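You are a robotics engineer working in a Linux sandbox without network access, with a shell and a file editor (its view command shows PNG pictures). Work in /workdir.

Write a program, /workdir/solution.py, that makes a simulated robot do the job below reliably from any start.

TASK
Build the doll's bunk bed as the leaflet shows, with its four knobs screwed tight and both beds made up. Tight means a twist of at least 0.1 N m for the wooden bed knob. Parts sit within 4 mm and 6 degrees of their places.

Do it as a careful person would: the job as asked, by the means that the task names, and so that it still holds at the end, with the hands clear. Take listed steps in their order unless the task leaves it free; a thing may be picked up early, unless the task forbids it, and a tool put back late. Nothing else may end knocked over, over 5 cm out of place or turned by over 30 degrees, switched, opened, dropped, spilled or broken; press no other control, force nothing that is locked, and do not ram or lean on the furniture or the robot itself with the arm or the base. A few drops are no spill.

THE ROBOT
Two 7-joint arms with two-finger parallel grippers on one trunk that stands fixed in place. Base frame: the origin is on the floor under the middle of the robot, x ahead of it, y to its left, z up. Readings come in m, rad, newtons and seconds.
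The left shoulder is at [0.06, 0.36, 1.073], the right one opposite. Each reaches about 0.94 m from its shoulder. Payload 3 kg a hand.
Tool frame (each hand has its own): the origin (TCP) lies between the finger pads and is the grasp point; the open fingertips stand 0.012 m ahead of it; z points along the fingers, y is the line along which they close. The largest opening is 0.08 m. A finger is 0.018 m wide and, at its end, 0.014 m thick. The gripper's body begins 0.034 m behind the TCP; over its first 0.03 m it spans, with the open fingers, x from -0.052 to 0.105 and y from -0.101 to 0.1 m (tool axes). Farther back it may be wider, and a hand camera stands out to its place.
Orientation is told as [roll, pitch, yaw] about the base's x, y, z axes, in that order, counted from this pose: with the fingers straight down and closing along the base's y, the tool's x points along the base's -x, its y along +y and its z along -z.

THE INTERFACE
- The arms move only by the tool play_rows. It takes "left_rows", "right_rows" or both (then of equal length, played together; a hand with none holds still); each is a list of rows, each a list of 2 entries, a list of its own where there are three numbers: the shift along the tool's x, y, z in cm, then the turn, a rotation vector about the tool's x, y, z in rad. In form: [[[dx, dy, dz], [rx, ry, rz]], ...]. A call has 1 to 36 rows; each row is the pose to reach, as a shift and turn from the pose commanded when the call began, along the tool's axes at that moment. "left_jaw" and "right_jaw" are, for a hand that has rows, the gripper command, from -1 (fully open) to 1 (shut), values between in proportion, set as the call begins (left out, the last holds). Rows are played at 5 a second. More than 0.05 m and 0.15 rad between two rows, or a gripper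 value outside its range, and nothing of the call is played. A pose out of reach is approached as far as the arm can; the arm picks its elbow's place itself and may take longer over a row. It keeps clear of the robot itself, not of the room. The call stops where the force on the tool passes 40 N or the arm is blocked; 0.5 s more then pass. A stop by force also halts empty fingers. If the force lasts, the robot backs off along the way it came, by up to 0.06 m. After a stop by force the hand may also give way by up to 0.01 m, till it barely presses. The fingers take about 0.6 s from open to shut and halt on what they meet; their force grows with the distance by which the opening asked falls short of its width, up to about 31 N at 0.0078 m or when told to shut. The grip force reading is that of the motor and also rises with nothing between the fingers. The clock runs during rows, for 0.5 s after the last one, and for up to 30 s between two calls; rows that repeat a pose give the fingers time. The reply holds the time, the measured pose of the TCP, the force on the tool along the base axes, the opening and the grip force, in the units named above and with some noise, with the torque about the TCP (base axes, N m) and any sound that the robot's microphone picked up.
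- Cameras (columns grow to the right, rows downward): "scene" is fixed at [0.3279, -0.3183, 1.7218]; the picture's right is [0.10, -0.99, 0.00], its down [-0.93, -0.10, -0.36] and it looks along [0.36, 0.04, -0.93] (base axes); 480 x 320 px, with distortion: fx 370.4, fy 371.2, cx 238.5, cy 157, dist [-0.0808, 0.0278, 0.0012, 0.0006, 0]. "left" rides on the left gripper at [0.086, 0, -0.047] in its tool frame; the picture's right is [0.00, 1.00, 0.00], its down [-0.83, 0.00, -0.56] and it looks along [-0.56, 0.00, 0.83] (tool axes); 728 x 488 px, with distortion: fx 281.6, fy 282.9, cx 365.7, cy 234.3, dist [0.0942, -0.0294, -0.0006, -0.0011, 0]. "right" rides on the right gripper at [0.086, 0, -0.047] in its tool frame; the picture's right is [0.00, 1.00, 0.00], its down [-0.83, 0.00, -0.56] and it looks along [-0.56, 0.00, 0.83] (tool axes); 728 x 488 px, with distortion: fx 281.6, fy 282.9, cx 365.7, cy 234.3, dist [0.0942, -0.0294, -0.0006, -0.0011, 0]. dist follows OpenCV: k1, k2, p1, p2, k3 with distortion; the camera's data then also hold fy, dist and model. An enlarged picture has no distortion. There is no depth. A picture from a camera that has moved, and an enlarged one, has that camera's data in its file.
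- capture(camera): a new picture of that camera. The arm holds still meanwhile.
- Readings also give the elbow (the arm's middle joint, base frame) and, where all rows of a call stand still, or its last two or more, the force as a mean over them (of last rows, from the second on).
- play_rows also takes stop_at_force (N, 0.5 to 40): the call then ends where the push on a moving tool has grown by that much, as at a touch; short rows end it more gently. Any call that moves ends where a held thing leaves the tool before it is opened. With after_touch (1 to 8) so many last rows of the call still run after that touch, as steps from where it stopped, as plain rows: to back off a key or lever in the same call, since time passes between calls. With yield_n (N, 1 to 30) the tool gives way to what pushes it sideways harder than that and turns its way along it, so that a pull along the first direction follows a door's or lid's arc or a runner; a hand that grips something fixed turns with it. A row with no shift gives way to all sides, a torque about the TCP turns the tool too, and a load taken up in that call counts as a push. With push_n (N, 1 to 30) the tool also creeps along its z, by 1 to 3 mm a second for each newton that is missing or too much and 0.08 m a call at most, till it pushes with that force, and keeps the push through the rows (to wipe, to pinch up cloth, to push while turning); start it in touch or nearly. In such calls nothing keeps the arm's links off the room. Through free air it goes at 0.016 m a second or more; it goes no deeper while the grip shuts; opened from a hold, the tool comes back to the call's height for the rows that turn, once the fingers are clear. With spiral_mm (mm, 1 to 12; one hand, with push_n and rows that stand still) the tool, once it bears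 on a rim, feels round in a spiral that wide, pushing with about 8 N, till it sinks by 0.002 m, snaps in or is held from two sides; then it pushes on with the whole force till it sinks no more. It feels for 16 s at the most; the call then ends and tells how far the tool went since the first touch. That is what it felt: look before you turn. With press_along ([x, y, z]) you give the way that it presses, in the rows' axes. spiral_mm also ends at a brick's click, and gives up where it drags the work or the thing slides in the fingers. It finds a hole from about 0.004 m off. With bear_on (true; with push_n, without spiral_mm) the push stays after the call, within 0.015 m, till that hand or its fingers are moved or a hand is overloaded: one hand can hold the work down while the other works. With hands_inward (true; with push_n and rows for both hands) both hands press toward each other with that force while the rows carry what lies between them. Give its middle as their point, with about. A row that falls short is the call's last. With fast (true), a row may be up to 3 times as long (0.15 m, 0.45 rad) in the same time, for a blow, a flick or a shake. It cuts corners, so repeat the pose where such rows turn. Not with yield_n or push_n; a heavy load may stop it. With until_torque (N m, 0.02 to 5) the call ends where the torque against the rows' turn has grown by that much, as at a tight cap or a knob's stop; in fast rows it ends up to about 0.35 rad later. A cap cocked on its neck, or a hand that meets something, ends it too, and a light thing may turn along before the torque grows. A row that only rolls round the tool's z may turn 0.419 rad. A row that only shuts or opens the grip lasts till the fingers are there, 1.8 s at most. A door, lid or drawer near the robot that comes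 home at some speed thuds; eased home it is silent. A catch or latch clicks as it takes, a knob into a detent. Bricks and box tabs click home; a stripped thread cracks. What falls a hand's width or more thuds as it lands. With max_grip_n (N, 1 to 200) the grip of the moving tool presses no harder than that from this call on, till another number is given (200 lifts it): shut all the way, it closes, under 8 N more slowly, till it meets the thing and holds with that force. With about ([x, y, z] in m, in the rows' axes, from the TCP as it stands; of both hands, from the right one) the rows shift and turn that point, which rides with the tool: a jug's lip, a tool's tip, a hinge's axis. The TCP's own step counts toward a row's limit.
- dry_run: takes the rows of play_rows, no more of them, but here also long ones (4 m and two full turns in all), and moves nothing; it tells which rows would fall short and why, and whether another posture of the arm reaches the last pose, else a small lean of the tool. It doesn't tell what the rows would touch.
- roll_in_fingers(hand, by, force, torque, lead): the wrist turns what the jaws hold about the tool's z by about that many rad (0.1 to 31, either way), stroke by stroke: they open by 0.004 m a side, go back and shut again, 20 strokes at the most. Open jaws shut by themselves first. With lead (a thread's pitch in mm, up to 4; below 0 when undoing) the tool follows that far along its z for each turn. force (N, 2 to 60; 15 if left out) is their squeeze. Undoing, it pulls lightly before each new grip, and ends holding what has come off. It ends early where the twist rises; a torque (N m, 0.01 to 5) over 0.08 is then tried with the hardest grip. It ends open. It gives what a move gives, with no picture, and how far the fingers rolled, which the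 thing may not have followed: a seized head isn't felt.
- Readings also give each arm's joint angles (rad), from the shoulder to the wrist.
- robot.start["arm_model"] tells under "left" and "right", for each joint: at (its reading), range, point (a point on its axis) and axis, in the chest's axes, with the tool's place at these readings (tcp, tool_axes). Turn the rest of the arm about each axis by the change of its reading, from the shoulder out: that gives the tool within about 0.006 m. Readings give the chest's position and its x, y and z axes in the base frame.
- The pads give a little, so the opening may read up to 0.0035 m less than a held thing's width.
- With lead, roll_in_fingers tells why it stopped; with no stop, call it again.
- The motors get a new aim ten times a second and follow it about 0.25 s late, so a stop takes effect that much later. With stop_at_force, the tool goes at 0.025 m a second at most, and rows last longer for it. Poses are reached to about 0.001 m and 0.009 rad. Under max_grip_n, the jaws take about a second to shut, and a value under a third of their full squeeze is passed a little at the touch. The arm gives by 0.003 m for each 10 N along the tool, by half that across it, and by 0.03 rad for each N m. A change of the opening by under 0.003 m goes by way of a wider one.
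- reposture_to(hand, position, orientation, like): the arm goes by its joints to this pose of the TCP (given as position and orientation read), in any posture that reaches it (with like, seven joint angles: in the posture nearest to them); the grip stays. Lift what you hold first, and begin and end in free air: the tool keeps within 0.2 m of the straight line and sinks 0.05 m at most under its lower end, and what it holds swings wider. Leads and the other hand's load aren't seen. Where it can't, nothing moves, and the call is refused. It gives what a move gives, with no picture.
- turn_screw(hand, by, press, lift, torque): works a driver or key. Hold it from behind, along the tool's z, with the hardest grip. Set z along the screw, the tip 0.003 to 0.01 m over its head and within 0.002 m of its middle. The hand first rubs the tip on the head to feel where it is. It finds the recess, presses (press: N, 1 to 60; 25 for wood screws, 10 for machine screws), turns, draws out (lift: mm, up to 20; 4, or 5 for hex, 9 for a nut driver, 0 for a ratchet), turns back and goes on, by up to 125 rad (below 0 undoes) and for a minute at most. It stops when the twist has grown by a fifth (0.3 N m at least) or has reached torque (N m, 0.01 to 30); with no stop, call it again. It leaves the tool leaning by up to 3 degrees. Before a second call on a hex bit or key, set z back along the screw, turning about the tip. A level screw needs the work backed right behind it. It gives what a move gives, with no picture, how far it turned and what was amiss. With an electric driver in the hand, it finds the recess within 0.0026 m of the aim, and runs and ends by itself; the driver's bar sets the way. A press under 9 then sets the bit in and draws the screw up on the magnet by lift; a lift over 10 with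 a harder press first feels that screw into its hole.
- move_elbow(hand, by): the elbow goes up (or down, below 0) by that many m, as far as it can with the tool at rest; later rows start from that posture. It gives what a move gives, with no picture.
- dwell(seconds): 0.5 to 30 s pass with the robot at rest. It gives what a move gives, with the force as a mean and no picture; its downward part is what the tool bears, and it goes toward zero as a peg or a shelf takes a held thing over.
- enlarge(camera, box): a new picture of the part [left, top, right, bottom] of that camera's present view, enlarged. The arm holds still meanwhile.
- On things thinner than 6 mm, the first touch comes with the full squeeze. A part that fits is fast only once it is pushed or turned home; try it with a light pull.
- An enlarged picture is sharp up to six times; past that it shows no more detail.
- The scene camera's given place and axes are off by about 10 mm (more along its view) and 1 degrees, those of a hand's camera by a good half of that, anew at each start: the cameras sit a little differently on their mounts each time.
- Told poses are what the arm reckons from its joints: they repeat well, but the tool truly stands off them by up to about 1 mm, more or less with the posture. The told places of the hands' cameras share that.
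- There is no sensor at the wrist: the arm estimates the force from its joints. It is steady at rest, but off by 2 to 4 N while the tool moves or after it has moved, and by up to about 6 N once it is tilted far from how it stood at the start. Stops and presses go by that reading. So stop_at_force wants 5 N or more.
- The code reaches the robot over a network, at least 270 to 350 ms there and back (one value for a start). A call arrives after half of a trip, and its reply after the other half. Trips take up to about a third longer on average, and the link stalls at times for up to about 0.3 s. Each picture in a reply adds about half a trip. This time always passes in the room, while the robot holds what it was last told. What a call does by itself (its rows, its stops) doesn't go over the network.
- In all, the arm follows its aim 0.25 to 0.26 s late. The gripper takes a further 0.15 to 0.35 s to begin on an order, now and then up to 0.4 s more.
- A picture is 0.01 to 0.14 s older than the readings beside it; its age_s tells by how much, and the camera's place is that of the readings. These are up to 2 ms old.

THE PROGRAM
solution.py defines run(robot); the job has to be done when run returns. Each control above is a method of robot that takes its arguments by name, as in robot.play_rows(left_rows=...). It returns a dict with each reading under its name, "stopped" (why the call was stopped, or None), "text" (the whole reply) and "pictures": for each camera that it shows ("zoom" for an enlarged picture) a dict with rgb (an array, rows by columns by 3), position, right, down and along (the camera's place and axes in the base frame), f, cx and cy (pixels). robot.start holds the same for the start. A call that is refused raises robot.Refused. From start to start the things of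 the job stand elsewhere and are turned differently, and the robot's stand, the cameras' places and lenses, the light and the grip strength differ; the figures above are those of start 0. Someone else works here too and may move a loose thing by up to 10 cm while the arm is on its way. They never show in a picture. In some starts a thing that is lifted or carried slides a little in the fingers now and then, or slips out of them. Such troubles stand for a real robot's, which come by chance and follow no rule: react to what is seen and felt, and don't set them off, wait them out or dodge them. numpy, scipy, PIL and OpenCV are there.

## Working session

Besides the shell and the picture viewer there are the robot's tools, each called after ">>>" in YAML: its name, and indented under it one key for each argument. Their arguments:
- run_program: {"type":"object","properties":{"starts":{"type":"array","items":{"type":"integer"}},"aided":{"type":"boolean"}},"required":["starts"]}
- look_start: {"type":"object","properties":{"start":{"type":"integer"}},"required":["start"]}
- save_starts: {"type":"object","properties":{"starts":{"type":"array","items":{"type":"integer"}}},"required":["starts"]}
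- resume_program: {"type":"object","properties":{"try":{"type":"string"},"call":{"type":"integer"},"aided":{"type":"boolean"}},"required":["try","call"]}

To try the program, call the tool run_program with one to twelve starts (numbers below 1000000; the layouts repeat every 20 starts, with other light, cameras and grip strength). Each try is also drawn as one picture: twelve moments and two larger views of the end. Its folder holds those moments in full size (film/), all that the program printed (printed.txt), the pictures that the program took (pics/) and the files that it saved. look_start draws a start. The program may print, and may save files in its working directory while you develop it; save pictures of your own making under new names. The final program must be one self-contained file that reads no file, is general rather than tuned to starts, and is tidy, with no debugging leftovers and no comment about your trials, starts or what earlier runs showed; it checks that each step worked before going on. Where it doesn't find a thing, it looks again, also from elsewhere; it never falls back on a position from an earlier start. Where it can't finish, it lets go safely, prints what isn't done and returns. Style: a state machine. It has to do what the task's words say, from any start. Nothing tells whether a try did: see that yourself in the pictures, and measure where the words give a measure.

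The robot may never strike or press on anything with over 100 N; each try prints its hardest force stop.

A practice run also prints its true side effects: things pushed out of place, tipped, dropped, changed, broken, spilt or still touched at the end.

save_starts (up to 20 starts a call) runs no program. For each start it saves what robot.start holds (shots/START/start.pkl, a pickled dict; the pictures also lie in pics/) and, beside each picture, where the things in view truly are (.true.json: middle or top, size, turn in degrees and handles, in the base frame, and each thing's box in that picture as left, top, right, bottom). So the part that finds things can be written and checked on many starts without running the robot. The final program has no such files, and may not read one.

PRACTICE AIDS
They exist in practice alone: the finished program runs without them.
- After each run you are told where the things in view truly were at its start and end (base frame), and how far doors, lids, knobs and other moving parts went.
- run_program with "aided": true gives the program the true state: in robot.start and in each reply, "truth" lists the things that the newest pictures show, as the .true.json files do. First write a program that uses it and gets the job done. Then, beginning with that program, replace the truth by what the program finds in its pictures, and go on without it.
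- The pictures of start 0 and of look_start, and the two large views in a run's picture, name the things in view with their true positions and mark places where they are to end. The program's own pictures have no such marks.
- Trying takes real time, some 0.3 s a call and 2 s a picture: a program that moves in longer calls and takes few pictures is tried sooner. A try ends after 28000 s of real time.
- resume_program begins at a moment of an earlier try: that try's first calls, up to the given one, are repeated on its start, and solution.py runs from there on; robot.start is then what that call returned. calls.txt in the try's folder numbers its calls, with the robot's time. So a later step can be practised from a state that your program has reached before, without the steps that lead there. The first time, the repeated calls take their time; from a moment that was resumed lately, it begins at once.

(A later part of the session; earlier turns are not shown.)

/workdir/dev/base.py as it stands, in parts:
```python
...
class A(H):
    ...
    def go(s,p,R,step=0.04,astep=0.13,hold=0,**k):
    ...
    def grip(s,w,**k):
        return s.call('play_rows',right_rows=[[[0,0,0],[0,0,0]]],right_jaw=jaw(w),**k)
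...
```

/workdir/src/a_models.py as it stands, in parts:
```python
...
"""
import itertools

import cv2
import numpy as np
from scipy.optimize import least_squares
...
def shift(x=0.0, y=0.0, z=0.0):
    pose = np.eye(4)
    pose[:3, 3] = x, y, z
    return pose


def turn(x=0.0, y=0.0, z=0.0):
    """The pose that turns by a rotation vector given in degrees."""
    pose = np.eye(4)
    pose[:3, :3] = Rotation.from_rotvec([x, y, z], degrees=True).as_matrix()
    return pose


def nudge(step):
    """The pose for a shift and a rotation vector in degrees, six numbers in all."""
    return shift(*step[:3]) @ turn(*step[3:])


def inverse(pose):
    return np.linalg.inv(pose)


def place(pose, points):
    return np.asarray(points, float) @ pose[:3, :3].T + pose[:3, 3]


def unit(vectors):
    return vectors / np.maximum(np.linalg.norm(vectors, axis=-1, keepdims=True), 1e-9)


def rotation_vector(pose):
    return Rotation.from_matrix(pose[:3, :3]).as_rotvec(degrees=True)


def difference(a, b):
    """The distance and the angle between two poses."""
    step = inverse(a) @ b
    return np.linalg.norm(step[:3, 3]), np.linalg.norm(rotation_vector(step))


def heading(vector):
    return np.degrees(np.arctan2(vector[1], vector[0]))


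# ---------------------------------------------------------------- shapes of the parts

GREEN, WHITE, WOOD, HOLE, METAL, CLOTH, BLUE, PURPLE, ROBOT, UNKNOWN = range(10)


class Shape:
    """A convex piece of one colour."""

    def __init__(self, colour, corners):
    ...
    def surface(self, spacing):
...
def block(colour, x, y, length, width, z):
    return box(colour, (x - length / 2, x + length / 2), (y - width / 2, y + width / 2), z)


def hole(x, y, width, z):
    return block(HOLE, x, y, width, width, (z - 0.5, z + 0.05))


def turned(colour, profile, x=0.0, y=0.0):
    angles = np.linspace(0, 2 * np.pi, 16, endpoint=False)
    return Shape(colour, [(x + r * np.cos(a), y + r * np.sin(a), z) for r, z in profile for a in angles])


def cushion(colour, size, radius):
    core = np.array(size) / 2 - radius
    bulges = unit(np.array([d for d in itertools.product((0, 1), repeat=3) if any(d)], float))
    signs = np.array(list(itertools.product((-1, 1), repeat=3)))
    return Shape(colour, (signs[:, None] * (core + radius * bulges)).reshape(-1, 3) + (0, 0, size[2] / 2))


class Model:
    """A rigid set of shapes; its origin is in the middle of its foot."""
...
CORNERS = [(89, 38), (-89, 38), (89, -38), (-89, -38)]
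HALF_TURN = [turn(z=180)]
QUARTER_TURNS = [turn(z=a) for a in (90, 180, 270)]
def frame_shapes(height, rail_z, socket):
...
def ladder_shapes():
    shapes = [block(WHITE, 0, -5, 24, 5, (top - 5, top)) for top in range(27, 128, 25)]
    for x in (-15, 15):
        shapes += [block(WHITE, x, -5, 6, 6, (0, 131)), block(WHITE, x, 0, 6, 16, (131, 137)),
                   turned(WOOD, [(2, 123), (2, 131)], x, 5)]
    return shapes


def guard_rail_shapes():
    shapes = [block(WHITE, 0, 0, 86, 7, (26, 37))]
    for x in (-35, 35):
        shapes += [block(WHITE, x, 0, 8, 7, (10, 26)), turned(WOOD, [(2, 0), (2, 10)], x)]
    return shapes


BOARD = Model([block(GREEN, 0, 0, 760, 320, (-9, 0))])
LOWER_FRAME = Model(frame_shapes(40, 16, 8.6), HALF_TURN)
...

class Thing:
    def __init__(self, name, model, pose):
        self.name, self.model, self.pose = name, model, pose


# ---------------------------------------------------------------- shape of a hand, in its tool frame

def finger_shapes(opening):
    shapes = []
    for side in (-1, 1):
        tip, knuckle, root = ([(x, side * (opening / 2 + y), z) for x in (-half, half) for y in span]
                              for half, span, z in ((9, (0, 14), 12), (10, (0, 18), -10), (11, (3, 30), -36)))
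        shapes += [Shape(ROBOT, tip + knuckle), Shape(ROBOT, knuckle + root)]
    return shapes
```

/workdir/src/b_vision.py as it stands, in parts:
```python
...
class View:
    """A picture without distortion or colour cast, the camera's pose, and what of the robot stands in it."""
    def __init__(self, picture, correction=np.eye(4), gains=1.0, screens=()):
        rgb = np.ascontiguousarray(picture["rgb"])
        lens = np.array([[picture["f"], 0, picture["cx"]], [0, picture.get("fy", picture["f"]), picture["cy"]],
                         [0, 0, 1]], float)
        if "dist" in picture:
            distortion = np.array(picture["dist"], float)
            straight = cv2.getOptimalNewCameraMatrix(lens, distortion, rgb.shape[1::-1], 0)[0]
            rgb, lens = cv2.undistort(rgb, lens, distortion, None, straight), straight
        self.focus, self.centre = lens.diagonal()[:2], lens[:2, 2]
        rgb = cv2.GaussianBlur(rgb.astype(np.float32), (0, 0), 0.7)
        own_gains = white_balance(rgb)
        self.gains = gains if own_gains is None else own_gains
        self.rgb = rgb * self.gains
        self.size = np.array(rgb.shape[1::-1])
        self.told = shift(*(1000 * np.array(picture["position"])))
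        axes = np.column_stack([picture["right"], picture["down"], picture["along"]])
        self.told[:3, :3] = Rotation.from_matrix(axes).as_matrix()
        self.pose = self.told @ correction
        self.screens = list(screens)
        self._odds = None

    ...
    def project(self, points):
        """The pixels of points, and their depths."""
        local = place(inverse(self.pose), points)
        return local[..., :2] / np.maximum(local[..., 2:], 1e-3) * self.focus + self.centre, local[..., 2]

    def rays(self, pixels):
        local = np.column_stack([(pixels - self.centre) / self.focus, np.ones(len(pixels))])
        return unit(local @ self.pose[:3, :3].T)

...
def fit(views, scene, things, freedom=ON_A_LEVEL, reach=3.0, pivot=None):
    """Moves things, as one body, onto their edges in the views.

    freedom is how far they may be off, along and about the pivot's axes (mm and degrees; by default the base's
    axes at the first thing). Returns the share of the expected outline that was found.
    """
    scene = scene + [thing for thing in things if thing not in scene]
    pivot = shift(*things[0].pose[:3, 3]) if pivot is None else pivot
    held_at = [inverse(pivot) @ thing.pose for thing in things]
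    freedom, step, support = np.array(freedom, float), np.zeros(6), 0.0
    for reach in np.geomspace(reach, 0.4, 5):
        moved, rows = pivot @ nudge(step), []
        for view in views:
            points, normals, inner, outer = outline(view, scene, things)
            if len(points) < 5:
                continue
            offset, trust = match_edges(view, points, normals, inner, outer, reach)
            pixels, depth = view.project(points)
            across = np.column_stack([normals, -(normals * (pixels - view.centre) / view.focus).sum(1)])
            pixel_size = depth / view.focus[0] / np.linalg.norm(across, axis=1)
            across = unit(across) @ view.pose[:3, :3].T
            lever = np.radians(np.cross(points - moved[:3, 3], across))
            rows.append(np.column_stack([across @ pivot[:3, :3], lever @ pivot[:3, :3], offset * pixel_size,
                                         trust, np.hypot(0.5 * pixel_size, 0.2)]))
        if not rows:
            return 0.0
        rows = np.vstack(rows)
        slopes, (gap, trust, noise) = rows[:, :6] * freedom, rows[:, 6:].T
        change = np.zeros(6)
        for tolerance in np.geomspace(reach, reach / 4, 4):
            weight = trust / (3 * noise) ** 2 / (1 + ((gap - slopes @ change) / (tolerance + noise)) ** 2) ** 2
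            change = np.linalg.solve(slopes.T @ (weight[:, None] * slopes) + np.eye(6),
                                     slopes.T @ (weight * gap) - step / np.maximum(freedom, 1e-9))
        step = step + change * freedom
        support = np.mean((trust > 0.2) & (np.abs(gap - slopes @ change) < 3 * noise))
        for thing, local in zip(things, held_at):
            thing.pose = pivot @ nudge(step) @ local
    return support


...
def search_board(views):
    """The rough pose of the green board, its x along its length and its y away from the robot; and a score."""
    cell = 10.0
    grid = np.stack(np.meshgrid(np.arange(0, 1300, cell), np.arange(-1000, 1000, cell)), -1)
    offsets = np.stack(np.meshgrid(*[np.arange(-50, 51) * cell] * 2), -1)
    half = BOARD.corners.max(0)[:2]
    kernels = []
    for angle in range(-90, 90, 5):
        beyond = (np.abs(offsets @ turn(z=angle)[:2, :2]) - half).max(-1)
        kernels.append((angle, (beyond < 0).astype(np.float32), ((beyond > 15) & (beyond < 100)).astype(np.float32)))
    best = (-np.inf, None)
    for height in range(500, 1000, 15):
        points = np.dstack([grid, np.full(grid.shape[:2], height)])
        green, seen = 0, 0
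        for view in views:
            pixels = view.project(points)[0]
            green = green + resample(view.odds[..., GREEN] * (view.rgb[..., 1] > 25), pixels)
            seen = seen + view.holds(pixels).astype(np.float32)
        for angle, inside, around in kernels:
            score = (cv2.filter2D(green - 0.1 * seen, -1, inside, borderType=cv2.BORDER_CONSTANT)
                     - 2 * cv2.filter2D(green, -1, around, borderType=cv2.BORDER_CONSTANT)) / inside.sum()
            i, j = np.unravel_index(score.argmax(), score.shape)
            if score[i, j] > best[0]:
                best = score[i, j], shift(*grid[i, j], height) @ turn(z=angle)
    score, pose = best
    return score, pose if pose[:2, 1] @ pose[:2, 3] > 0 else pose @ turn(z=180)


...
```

View /workdir/pics/m1.png

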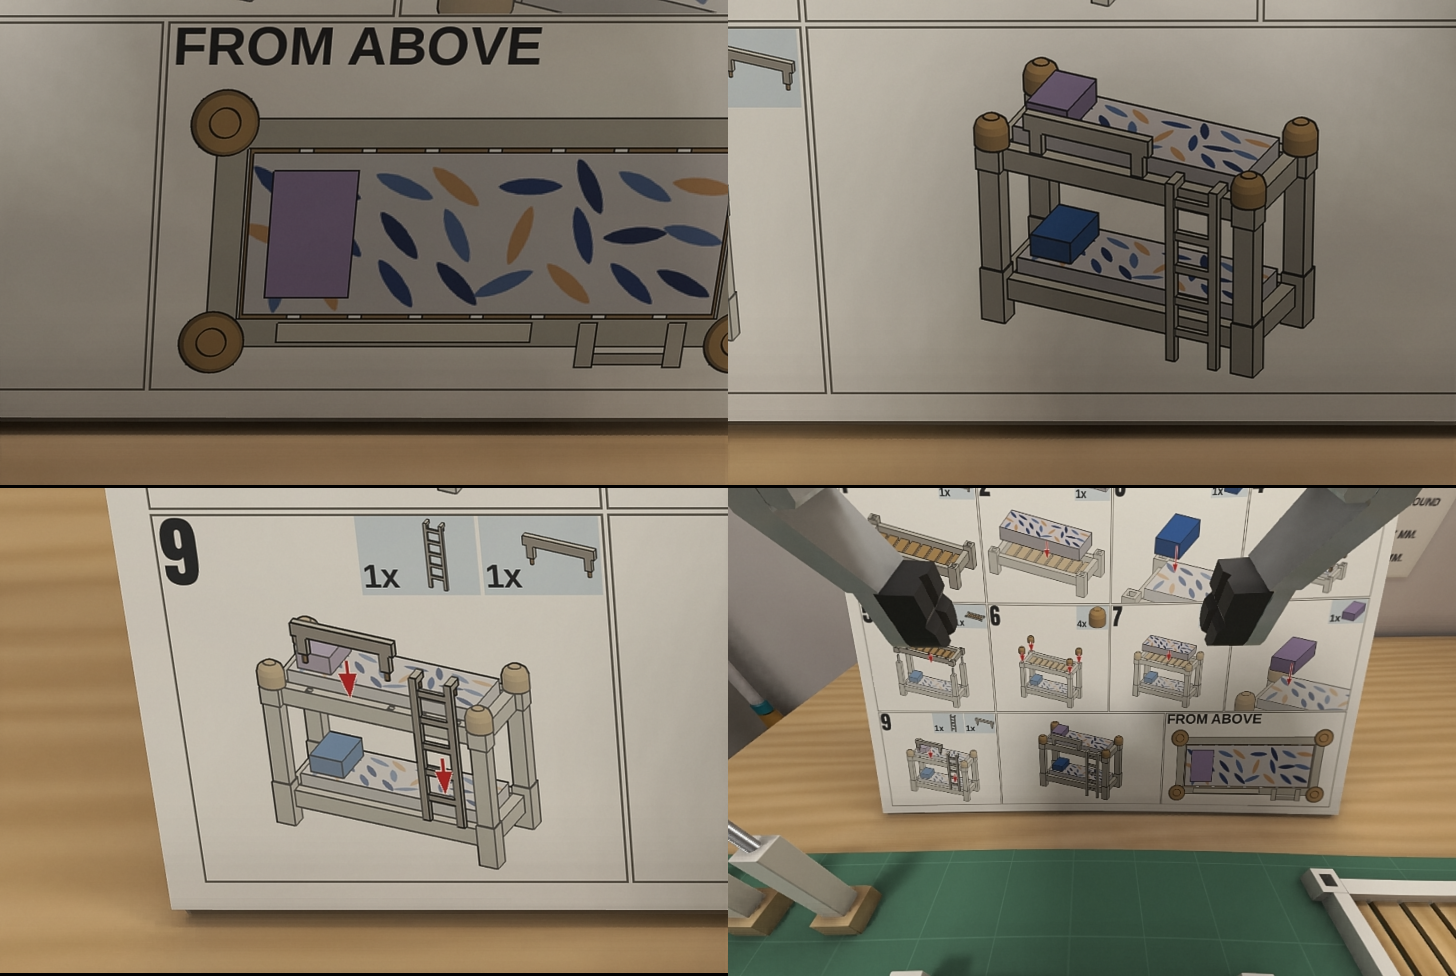

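```bash
cd /workdir; python - <<'E'
p='src/a_models.py'; s=open(p).read()
s=s.replace('''import itertools

import cv2''','''import itertools
from dataclasses import dataclass, field

import cv2''')
s=s.replace('''def heading(vector):
    return np.degrees(np.arctan2(vector[1], vector[0]))
''','''def heading(vector):
    return np.degrees(np.arctan2(vector[1], vector[0]))


def raised(pose, height):
    return shift(z=height) @ pose


def lean(pose):
    """How far a pose's z axis is from the vertical, in degrees."""
    return np.degrees(np.arccos(min(abs(pose[2, 2]), 1.0)))
''')
a=s.index('BOARD = Model('); 
s=s[:a]+'''class Thing:
    """A model at a pose."""

    def __init__(self, model, pose, kind=None):
        self.model, self.pose, self.kind = model, pose, kind


def merged(things, origin):
    """One model of several things, as they stand relative to a pose."""
    return Model([Shape(shape.colour, place(inverse(origin) @ thing.pose, shape.corners))
                  for thing in things for shape in thing.model.shapes])


@dataclass(eq=False)
class Kind:
    """A kind of part, and how it is handled."""
    name: str
    model: Model
    grips: list                     # (point, closing axis, width), the best first
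    slack: tuple = (20, 12)         # by how much the fingers stand wider than that: to take it, to let it go
    squeeze: float = 200            # N
    holder: Model = None            # the fixed block that it stands in at first ...
    in_holder: float = 0            # ... and how high
    lookalike: np.ndarray = None    # a half turn that only details tell apart
    other_rests: list = field(default_factory=list)


X, Y, Z = np.eye(3)
PILLOW_GRIPS = [((0, 0, 15), Y, 44), ((0, 0, 15), X, 28)]

BOARD = Model([block(GREEN, 0, 0, 760, 320, (-9, 0))])
LOWER_FRAME = Kind("lower frame", Model(frame_shapes(40, 16, 8.6), HALF_TURN), [])
UPPER_FRAME = Kind("upper frame", Model(frame_shapes(16, 0, 8) + [hole(x, -35, 5, 16) for x in (-59, 11, 38, 68)]),
                   [((x, y, 17.5), Y, 10) for y in (-35, 35) for x in (0, -12, 12, -24, 24)],
                   slack=(16, 14), lookalike=turn(z=180))
MATTRESS = Kind("mattress", Model([cushion(CLOTH, (158, 56, 22), 3.5)], HALF_TURN),
                [((x, 0, 18), Y, 56) for x in (0, -20, 20)], slack=(22, 12), squeeze=10)
BLUE_PILLOW = Kind("blue pillow", Model([cushion(BLUE, (28, 44, 16), 5)], HALF_TURN), PILLOW_GRIPS, squeeze=6)
PURPLE_PILLOW = Kind("purple pillow", Model([cushion(PURPLE, (28, 44, 16), 5)], HALF_TURN), PILLOW_GRIPS, squeeze=6)
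POST = Kind("post", Model([block(WOOD, 0, 0, 8, 8, (0, 15)), block(WHITE, 0, 0, 14, 14, (15, 90)),
                           turned(METAL, [(3, 90), (3, 112), (1.5, 114)])], QUARTER_TURNS),
            [((0, 0, z), axis, 14) for z in (85, 70, 55) for axis in (X, Y)],
            holder=Model([block(WOOD, 0, 0, 24, 24, (0, 17))]), in_holder=2)
KNOB = Kind("knob", Model([turned(WOOD, [(11, 0), (11, 13), (10, 16), (7.5, 18.5), (3.5, 20)])],
                          [turn(z=a) for a in range(20, 360, 20)]),
            [((0, 0, 14), turn(z=a)[:3, 0], 22) for a in range(0, 180, 30)], slack=(18, 10))
LADDER = Kind("ladder", Model(ladder_shapes()), [((x, -9, 139), X, 6) for x in (-15, 15)], slack=(9, 8),
              holder=Model([block(WOOD, 0, -5, 48, 17, (0, 27))]), lookalike=shift(y=-10) @ turn(z=180))
GUARD_RAIL = Kind("guard rail", Model(guard_rail_shapes(), HALF_TURN), [((0, 0, 37), Y, 7)], slack=(16, 9),
                  holder=Model([block(WOOD, 0, 0, 90, 16, (0, 12))]), in_holder=2)


@dataclass(eq=False)
class Step:
    """One step of the leaflet: a part goes to a place on a frame, and slides into it by depth."""
    kind: Kind
    base: Kind
    place: np.ndarray
    depth: float = 0
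    pegged: bool = False


LEAFLET = [
    Step(MATTRESS, LOWER_FRAME, shift(0, 0, 21), 11),
    Step(BLUE_PILLOW, LOWER_FRAME, shift(-58, 0, 43)),
    *[Step(POST, LOWER_FRAME, shift(x, y, 25), 15, True) for x, y in CORNERS],
    Step(UPPER_FRAME, LOWER_FRAME, shift(0, 0, 115), 24, True),
    *[Step(KNOB, UPPER_FRAME, shift(x, y, 23), 1) for x, y in sorted(CORNERS)],
    Step(MATTRESS, UPPER_FRAME, shift(0, 0, 5), 11),
    Step(PURPLE_PILLOW, UPPER_FRAME, shift(-58, 0, 27)),
    Step(LADDER, UPPER_FRAME, shift(53, -40, -115), 8, True),
    Step(GUARD_RAIL, UPPER_FRAME, shift(-24, -35, 6), 10, True),
]


# ---------------------------------------------------------------- shape of a hand, in its tool frame

def finger_shapes(opening):
    shapes = []
    for side in (-1, 1):
        tip, knuckle, root = ([(x, side * (opening / 2 + y), z) for x in (-half, half) for y in span]
                              for half, span, z in ((9, (0, 14), 11), (10, (0, 18), -10), (11, (3, 30), -36)))
        shapes += [Shape(ROBOT, tip + knuckle), Shape(ROBOT, knuckle + root)]
    return shapes


PALM = Shape(ROBOT, [(x, y, z) for half, z in ((22, -32), (36, -48), (36, -110))
                     for x in (-half, half) for y in (-104, 104)])
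HAND_BODY = Model([PALM, box(ROBOT, (-56, 80), (-22, 22), (-100, -54)), box(ROBOT, (74, 114), (-24, 24), (-80, -36)),
                   turned(ROBOT, [(92, -108), (92, -140), (55, -250)])])
FINGER_POINTS = np.vstack([shape.surface(2.5) for shape in finger_shapes(0)[2:]])
BODY_POINTS = np.vstack([shape.surface(9.0) for shape in HAND_BODY.shapes])


def hand_points(opening):
    finger = FINGER_POINTS + (0, opening / 2, 0)
    return np.vstack([finger, finger * (1, -1, 1), BODY_POINTS])
'''
open(p,'w').write(s)
p='src/b_vision.py'; s=open(p).read()
s=s.replace('''    freedom, step, support = np.array(freedom, float), np.zeros(6), 0.0''','''    freedom, step, support = np.array(freedom, float), np.zeros(6), 0.5''')
s=s.replace('''        if not rows:
            return 0.0
''','''        if not rows:
            break
''')
s=s.replace('''        support = np.mean((trust > 0.2) & (np.abs(gap - slopes @ change) < 3 * noise))''','''        support = (np.sum((trust > 0.2) & (np.abs(gap - slopes @ change) < 3 * noise)) + 2) / (len(gap) + 4)''')
s=s.replace("axes at the first thing). Returns the share of the expected outline that was found.","axes at the first thing). Returns the share of the expected outline that was found, a half if none is in view.")
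s=s.replace('''    cell = 10.0
''','''    cell = 15.0
''').replace("np.arange(-50, 51) * cell","np.arange(-35, 36) * cell")
open(p,'w').write(s)
E
cat > src/c_arms.py <<'E'


# ---------------------------------------------------------------- the arms

DOWN = turn(y=180)
CAMERA_AT, CAMERA_PITCH = np.array([86.0, 0, -47]), 34.2
WRIST_RANGE = 150
REACH = 708
THREAD_PITCH = 1.0


class Trouble(Exception):
    """A step did not work out."""


def tool_pose(position, yaw, pitch=0.0):
    """At yaw 0 the camera is on the -x side of the fingers; a pitch above 0 raises that side."""
    return shift(*position) @ turn(z=yaw) @ turn(y=pitch) @ DOWN


def looking_at(target, distance, yaw, slope):
    """The tool pose whose camera looks at target from a distance, heading yaw and down by slope."""
    pose = tool_pose((0, 0, 0), yaw, slope - 90 + CAMERA_PITCH)
    camera = place(turn(z=yaw) @ turn(y=slope), (-distance, 0, 0)) + target
    return shift(*(camera - place(pose, CAMERA_AT))) @ pose


class Arm:
    def __init__(self, robot, side, readings):
        self.robot, self.side, self.readings = robot, side, readings
        first_joint = readings["arm_model"][side]["point"][0]
        self.shoulder = 1000 * (np.array(readings["chest position"]) + first_joint @ np.array(readings["chest axes"]))
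        self.outward = 1 if side == "left" else -1
        self.correction, self.gains = np.eye(4), 1.0

    @property
    def pose(self):
        pose = shift(*(1000 * np.array(self.readings[self.side + "_position"])))
        pose[:3, :3] = Rotation.from_euler("xyz", self.readings[self.side + "_orientation"]).as_matrix()
        return pose @ DOWN

    @property
    def opening(self):
        return 1000 * self.readings[self.side + "_gripper_width"]

    def call(self, control, **arguments):
        try:
            reply = getattr(self.robot, control)(**arguments)
        except self.robot.Refused as refusal:
            raise Trouble(f"{control} was refused: {refusal}") from refusal
        if self.side + "_position" in reply:
            self.readings.update(reply)
        return reply

    # -- where the tool can go

    def attitude(self, pose):
        """The tool's lean as a level rotation vector, its yaw, and the wrist's turn from the middle of its range."""
        axis = np.cross(-Z, pose[:3, 2])
        leaning = unit(axis) * np.degrees(np.arctan2(np.linalg.norm(axis), -pose[2, 2]))
        middle = heading(pose[:3, 3] - self.shoulder) - 45 * self.outward
        wrist = (heading(-(turn(*-leaning) @ pose)[:3, 0]) - middle + 180) % 360 - 180
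        return leaning, middle + wrist, wrist

    def upright(self, position, wrist):
        """The pose with the fingers straight down and the wrist at a given turn."""
        return tool_pose(position, heading(position - self.shoulder) - 45 * self.outward + wrist)

    def reaches(self, pose):
        flange = place(pose, (0, 0, -207)) - self.shoulder
        along = flange @ pose[:3, 2]
        stretch = np.hypot(np.sqrt(flange @ flange - along ** 2) - 88, along)
        return 230 < stretch < REACH and abs(self.attitude(pose)[2]) <= WRIST_RANGE + 1

    def path(self, start, goal, stride=40.0):
        """Poses from start to goal that turn the wrist the way it can go."""
        a, b = (np.r_[pose[:3, 3], leaning, yaw] for pose in (start, goal) for leaning, yaw, _ in [self.attitude(pose)])
        swing = np.linalg.norm(b[3:6] - a[3:6]) + abs(b[6] - a[6])
        count = int(max(np.linalg.norm(b[:3] - a[:3]) / stride, swing / 8)) + 1
        return [nudge(c[:6]) @ turn(z=c[6]) @ DOWN for c in np.linspace(a, b, count + 1)[1:]]

    # -- moving

    def play(self, rows, opening=None, **options):
        """Plays rows of shifts (mm) and turns (degrees) in the tool's axes; returns why they stopped, if they did."""
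        options[self.side + "_rows"] = [[[v / 10 for v in row[:3]], np.radians(row[3:]).tolist()]
                                        for row in np.array(rows, float).tolist()]
        if opening is not None:
            options[self.side + "_jaw"] = float(np.clip(1 - opening / 40, -1, 1))
        return self.call("play_rows", **options)["stopped"]

    def follow(self, poses, **options):
        while poses:
            rows = []
            for pose in poses[:36]:
                step = inverse(self.pose) @ pose
                rows.append([*step[:3, 3], *rotation_vector(step)])
                if np.linalg.norm(rows[-1][3:]) > 150:
                    break
            stopped = self.play(rows, **options)
            if stopped:
                return stopped
            poses = poses[len(rows):]
            if poses:
                poses = self.path(self.pose, poses[0]) + poses[1:]
        return None

    def move(self, *waypoints, stride=40.0, **options):
        """Goes through free air."""
        poses, start = [], self.pose
        for goal in waypoints:
            if max(difference(start, goal)) > 1 or goal is waypoints[-1]:
                poses += poses[-1:] + self.path(start, goal, stride)
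                start = goal
        stopped = self.follow(poses, **options)
        distance, angle = difference(self.pose, waypoints[-1])
        if stopped or distance > 5 or angle > 4:
            raise Trouble(f"the {self.side} hand did not arrive: {stopped or 'it fell short'}")

    def feel_to(self, goal, force=6.0):
        """Goes slowly, and returns whether it met something."""
        return bool(self.follow(self.path(self.pose, goal, 4.0), stop_at_force=force))

    def press(self, force, rows=3, **options):
        return self.play(np.zeros((rows, 6)), push_n=force, press_along=(-self.pose[2, :3]).tolist(), **options)

    def set_fingers(self, opening, **options):
        self.play(np.zeros((1, 6)), opening, **options)

    def roll(self, angle, sink=0.0, stride=23.5, wait=0, **options):
        """Rolls about the tool's z (clockwise from above), after some rows' wait for the fingers."""
        shares = np.linspace(0, 1, int(abs(angle) / stride) + 2)[1:]
        return self.play(np.outer(np.r_[np.zeros(wait), shares], (0, 0, sink, 0, 0, angle)), **options)

    # -- looking

    def look(self):
        return self.view(self.call("capture", camera=self.side)["pictures"][self.side])

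    def zoom(self, wide, points):
        """An enlarged picture of the part of a wide one where these points lie."""
        pixels = wide.raw_pixels(points).clip(0, wide.size)
        size = np.clip((np.ptp(pixels, axis=0) / wide.size).max() * 1.1, 1 / 5, 0.8) * wide.size
        corner = ((pixels.min(0) + pixels.max(0) - size) / 2).clip(0, wide.size - size)
        box = [int(v) for v in (*corner, *(corner + size))]
        return self.view(self.call("enlarge", camera=self.side, box=box)["pictures"]["zoom"])

    def view(self, picture):
        view = View(picture, self.correction, self.gains, [Thing(Model(finger_shapes(self.opening)), self.pose)])
        self.gains = view.gains
        return view


class Relief:
    """The heights of things above the board, cell by cell; the leaflet leans behind its far edge."""

    HALF = np.array([700, 500])

    def __init__(self, board, things):
        self.frame = inverse(board.pose)
        behind = np.arange(2 * self.HALF[1]) - self.HALF[1] - BOARD.corners[:, 1].max() - 10
        self.heights = np.tile(np.clip(behind * 4.0, -9, 260)[:, None], 2 * self.HALF[0]).astype(np.float32)
        solids = [place(self.frame @ thing.pose, shape.corners) for thing in [board, *things]
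                  for shape in thing.model.shapes]
        leaflet = self.heights.copy()
        for corners in sorted(solids, key=lambda c: c[:, 2].max()):
            rim = cv2.convexHull(np.round(corners[:, :2] + self.HALF).astype(np.int32))
            cv2.fillConvexPoly(self.heights, rim, float(corners[:, 2].max()))
        self.wide = np.maximum(cv2.dilate(self.heights - np.maximum(leaflet, 0), np.ones((25, 25))), leaflet)

    def gap(self, pose, points, wide=False):
        """How far points at a pose are above what is under them, or with wide, under and near them."""
        local = place(self.frame @ pose, points)
        x, y = (np.round(local[:, :2]).astype(int) + self.HALF).clip(0, 2 * self.HALF - 1).T
        return (local[:, 2] - (self.wide if wide else self.heights)[y, x]).min()


@dataclass
class Move:
    """How a part gets from where it is to a goal in one grip."""
    hold: np.ndarray        # the tool's pose in the part's frame
    point: np.ndarray       # the point of the part that lies between the pads
    width: float
    twin: np.ndarray        # the one of its like orientations that it ends in


def plan_move(arm, part, goal, others, board, upright=False):
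    """The least awkward grip that the arm can take and can bring to the goal, or None."""
    kind = part.kind
    options = []
    for rank, (point, axis, width) in enumerate(kind.grips):
        closing = part.pose[:3, :3] @ axis
        if abs(closing[2]) > 0.3:
            continue
        for yaw, pitch in itertools.product(heading(closing) + np.array([-90, 90]), range(-66, 67, 6)):
            pick = tool_pose(place(part.pose, point), yaw, pitch)
            if not (arm.reaches(pick) and arm.reaches(raised(pick, 70))):
                continue
            hold = inverse(part.pose) @ pick
            for twin in kind.model.twins:
                put = goal @ twin @ hold
                if put[2, 2] > -0.38 or abs(put[2, 1]) > 0.3 or upright and lean(put) > 3:
                    continue
                wrists = np.array([arm.attitude(pose)[2] for pose in (pick, put)])
                cost = (pitch ** 2 + lean(put) ** 2) / 300 + 0.2 * rank + (wrists[0] / 130) ** 4
                if upright:
                    cost += abs(wrists[1] - WRIST_RANGE) / 5 + abs(wrists[0] - wrists[1]) / 100
                else:
                    cost += (wrists[1] / 130) ** 4 + difference(part.pose, goal @ twin)[1] / 30
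                options.append((cost, Move(hold, np.array(point, float), width, twin)))
    here, there = Relief(board, [*others, part]), Relief(board, [*others, Thing(kind.model, goal)])
    for _, move in sorted(options, key=lambda option: option[0]):
        taking, leaving = (hand_points(move.width + slack) for slack in kind.slack)
        pick, put = part.pose @ move.hold, goal @ move.twin @ move.hold
        if not (arm.reaches(put) and arm.reaches(raised(put, 50))):
            continue
        up_there = (put[:3, :3] @ pick[2, :3])[2]
        for lift in range(0, 12, 1):
            higher = inverse(part.pose) @ raised(pick, lift)
            x, _, z = place(inverse(higher), move.point)
            if abs(x) > 8 or z > 8 or lift and up_there < 0 and there.gap(put, leaving) < 0.5:
                break
            if here.gap(part.pose @ higher, taking) > 0.5 and there.gap(goal @ move.twin @ higher, leaving) > 0.5:
                move.hold = higher
                return move
    return None
E
python - <<'E'
p='/workdir/src/b_vision.py'; s=open(p).read()
s=s.replace('''        if "dist" in picture:
            distortion = np.array(picture["dist"], float)
            straight = cv2.getOptimalNewCameraMatrix(lens, distortion, rgb.shape[1::-1], 0)[0]
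            rgb, lens = cv2.undistort(rgb, lens, distortion, None, straight), straight
''','''        self.raw_lens = lens, np.array(picture.get("dist", np.zeros(5)), float)
        if "dist" in picture:
            lens = cv2.getOptimalNewCameraMatrix(*self.raw_lens, rgb.shape[1::-1], 0)[0]
            rgb = cv2.undistort(rgb, *self.raw_lens, None, lens)
''')
s=s.replace('''    def rays(self, pixels):''','''    def raw_pixels(self, points):
        """The pixels of points in the picture as it came."""
        rays = self.rays(self.project(points)[0].clip(0, self.size)) @ self.pose[:3, :3]
        return cv2.projectPoints(rays, np.zeros(3), np.zeros(3), *self.raw_lens)[0].reshape(-1, 2)

    def rays(self, pixels):''')
open(p,'w').write(s)
E
```

```text
(no output)
```

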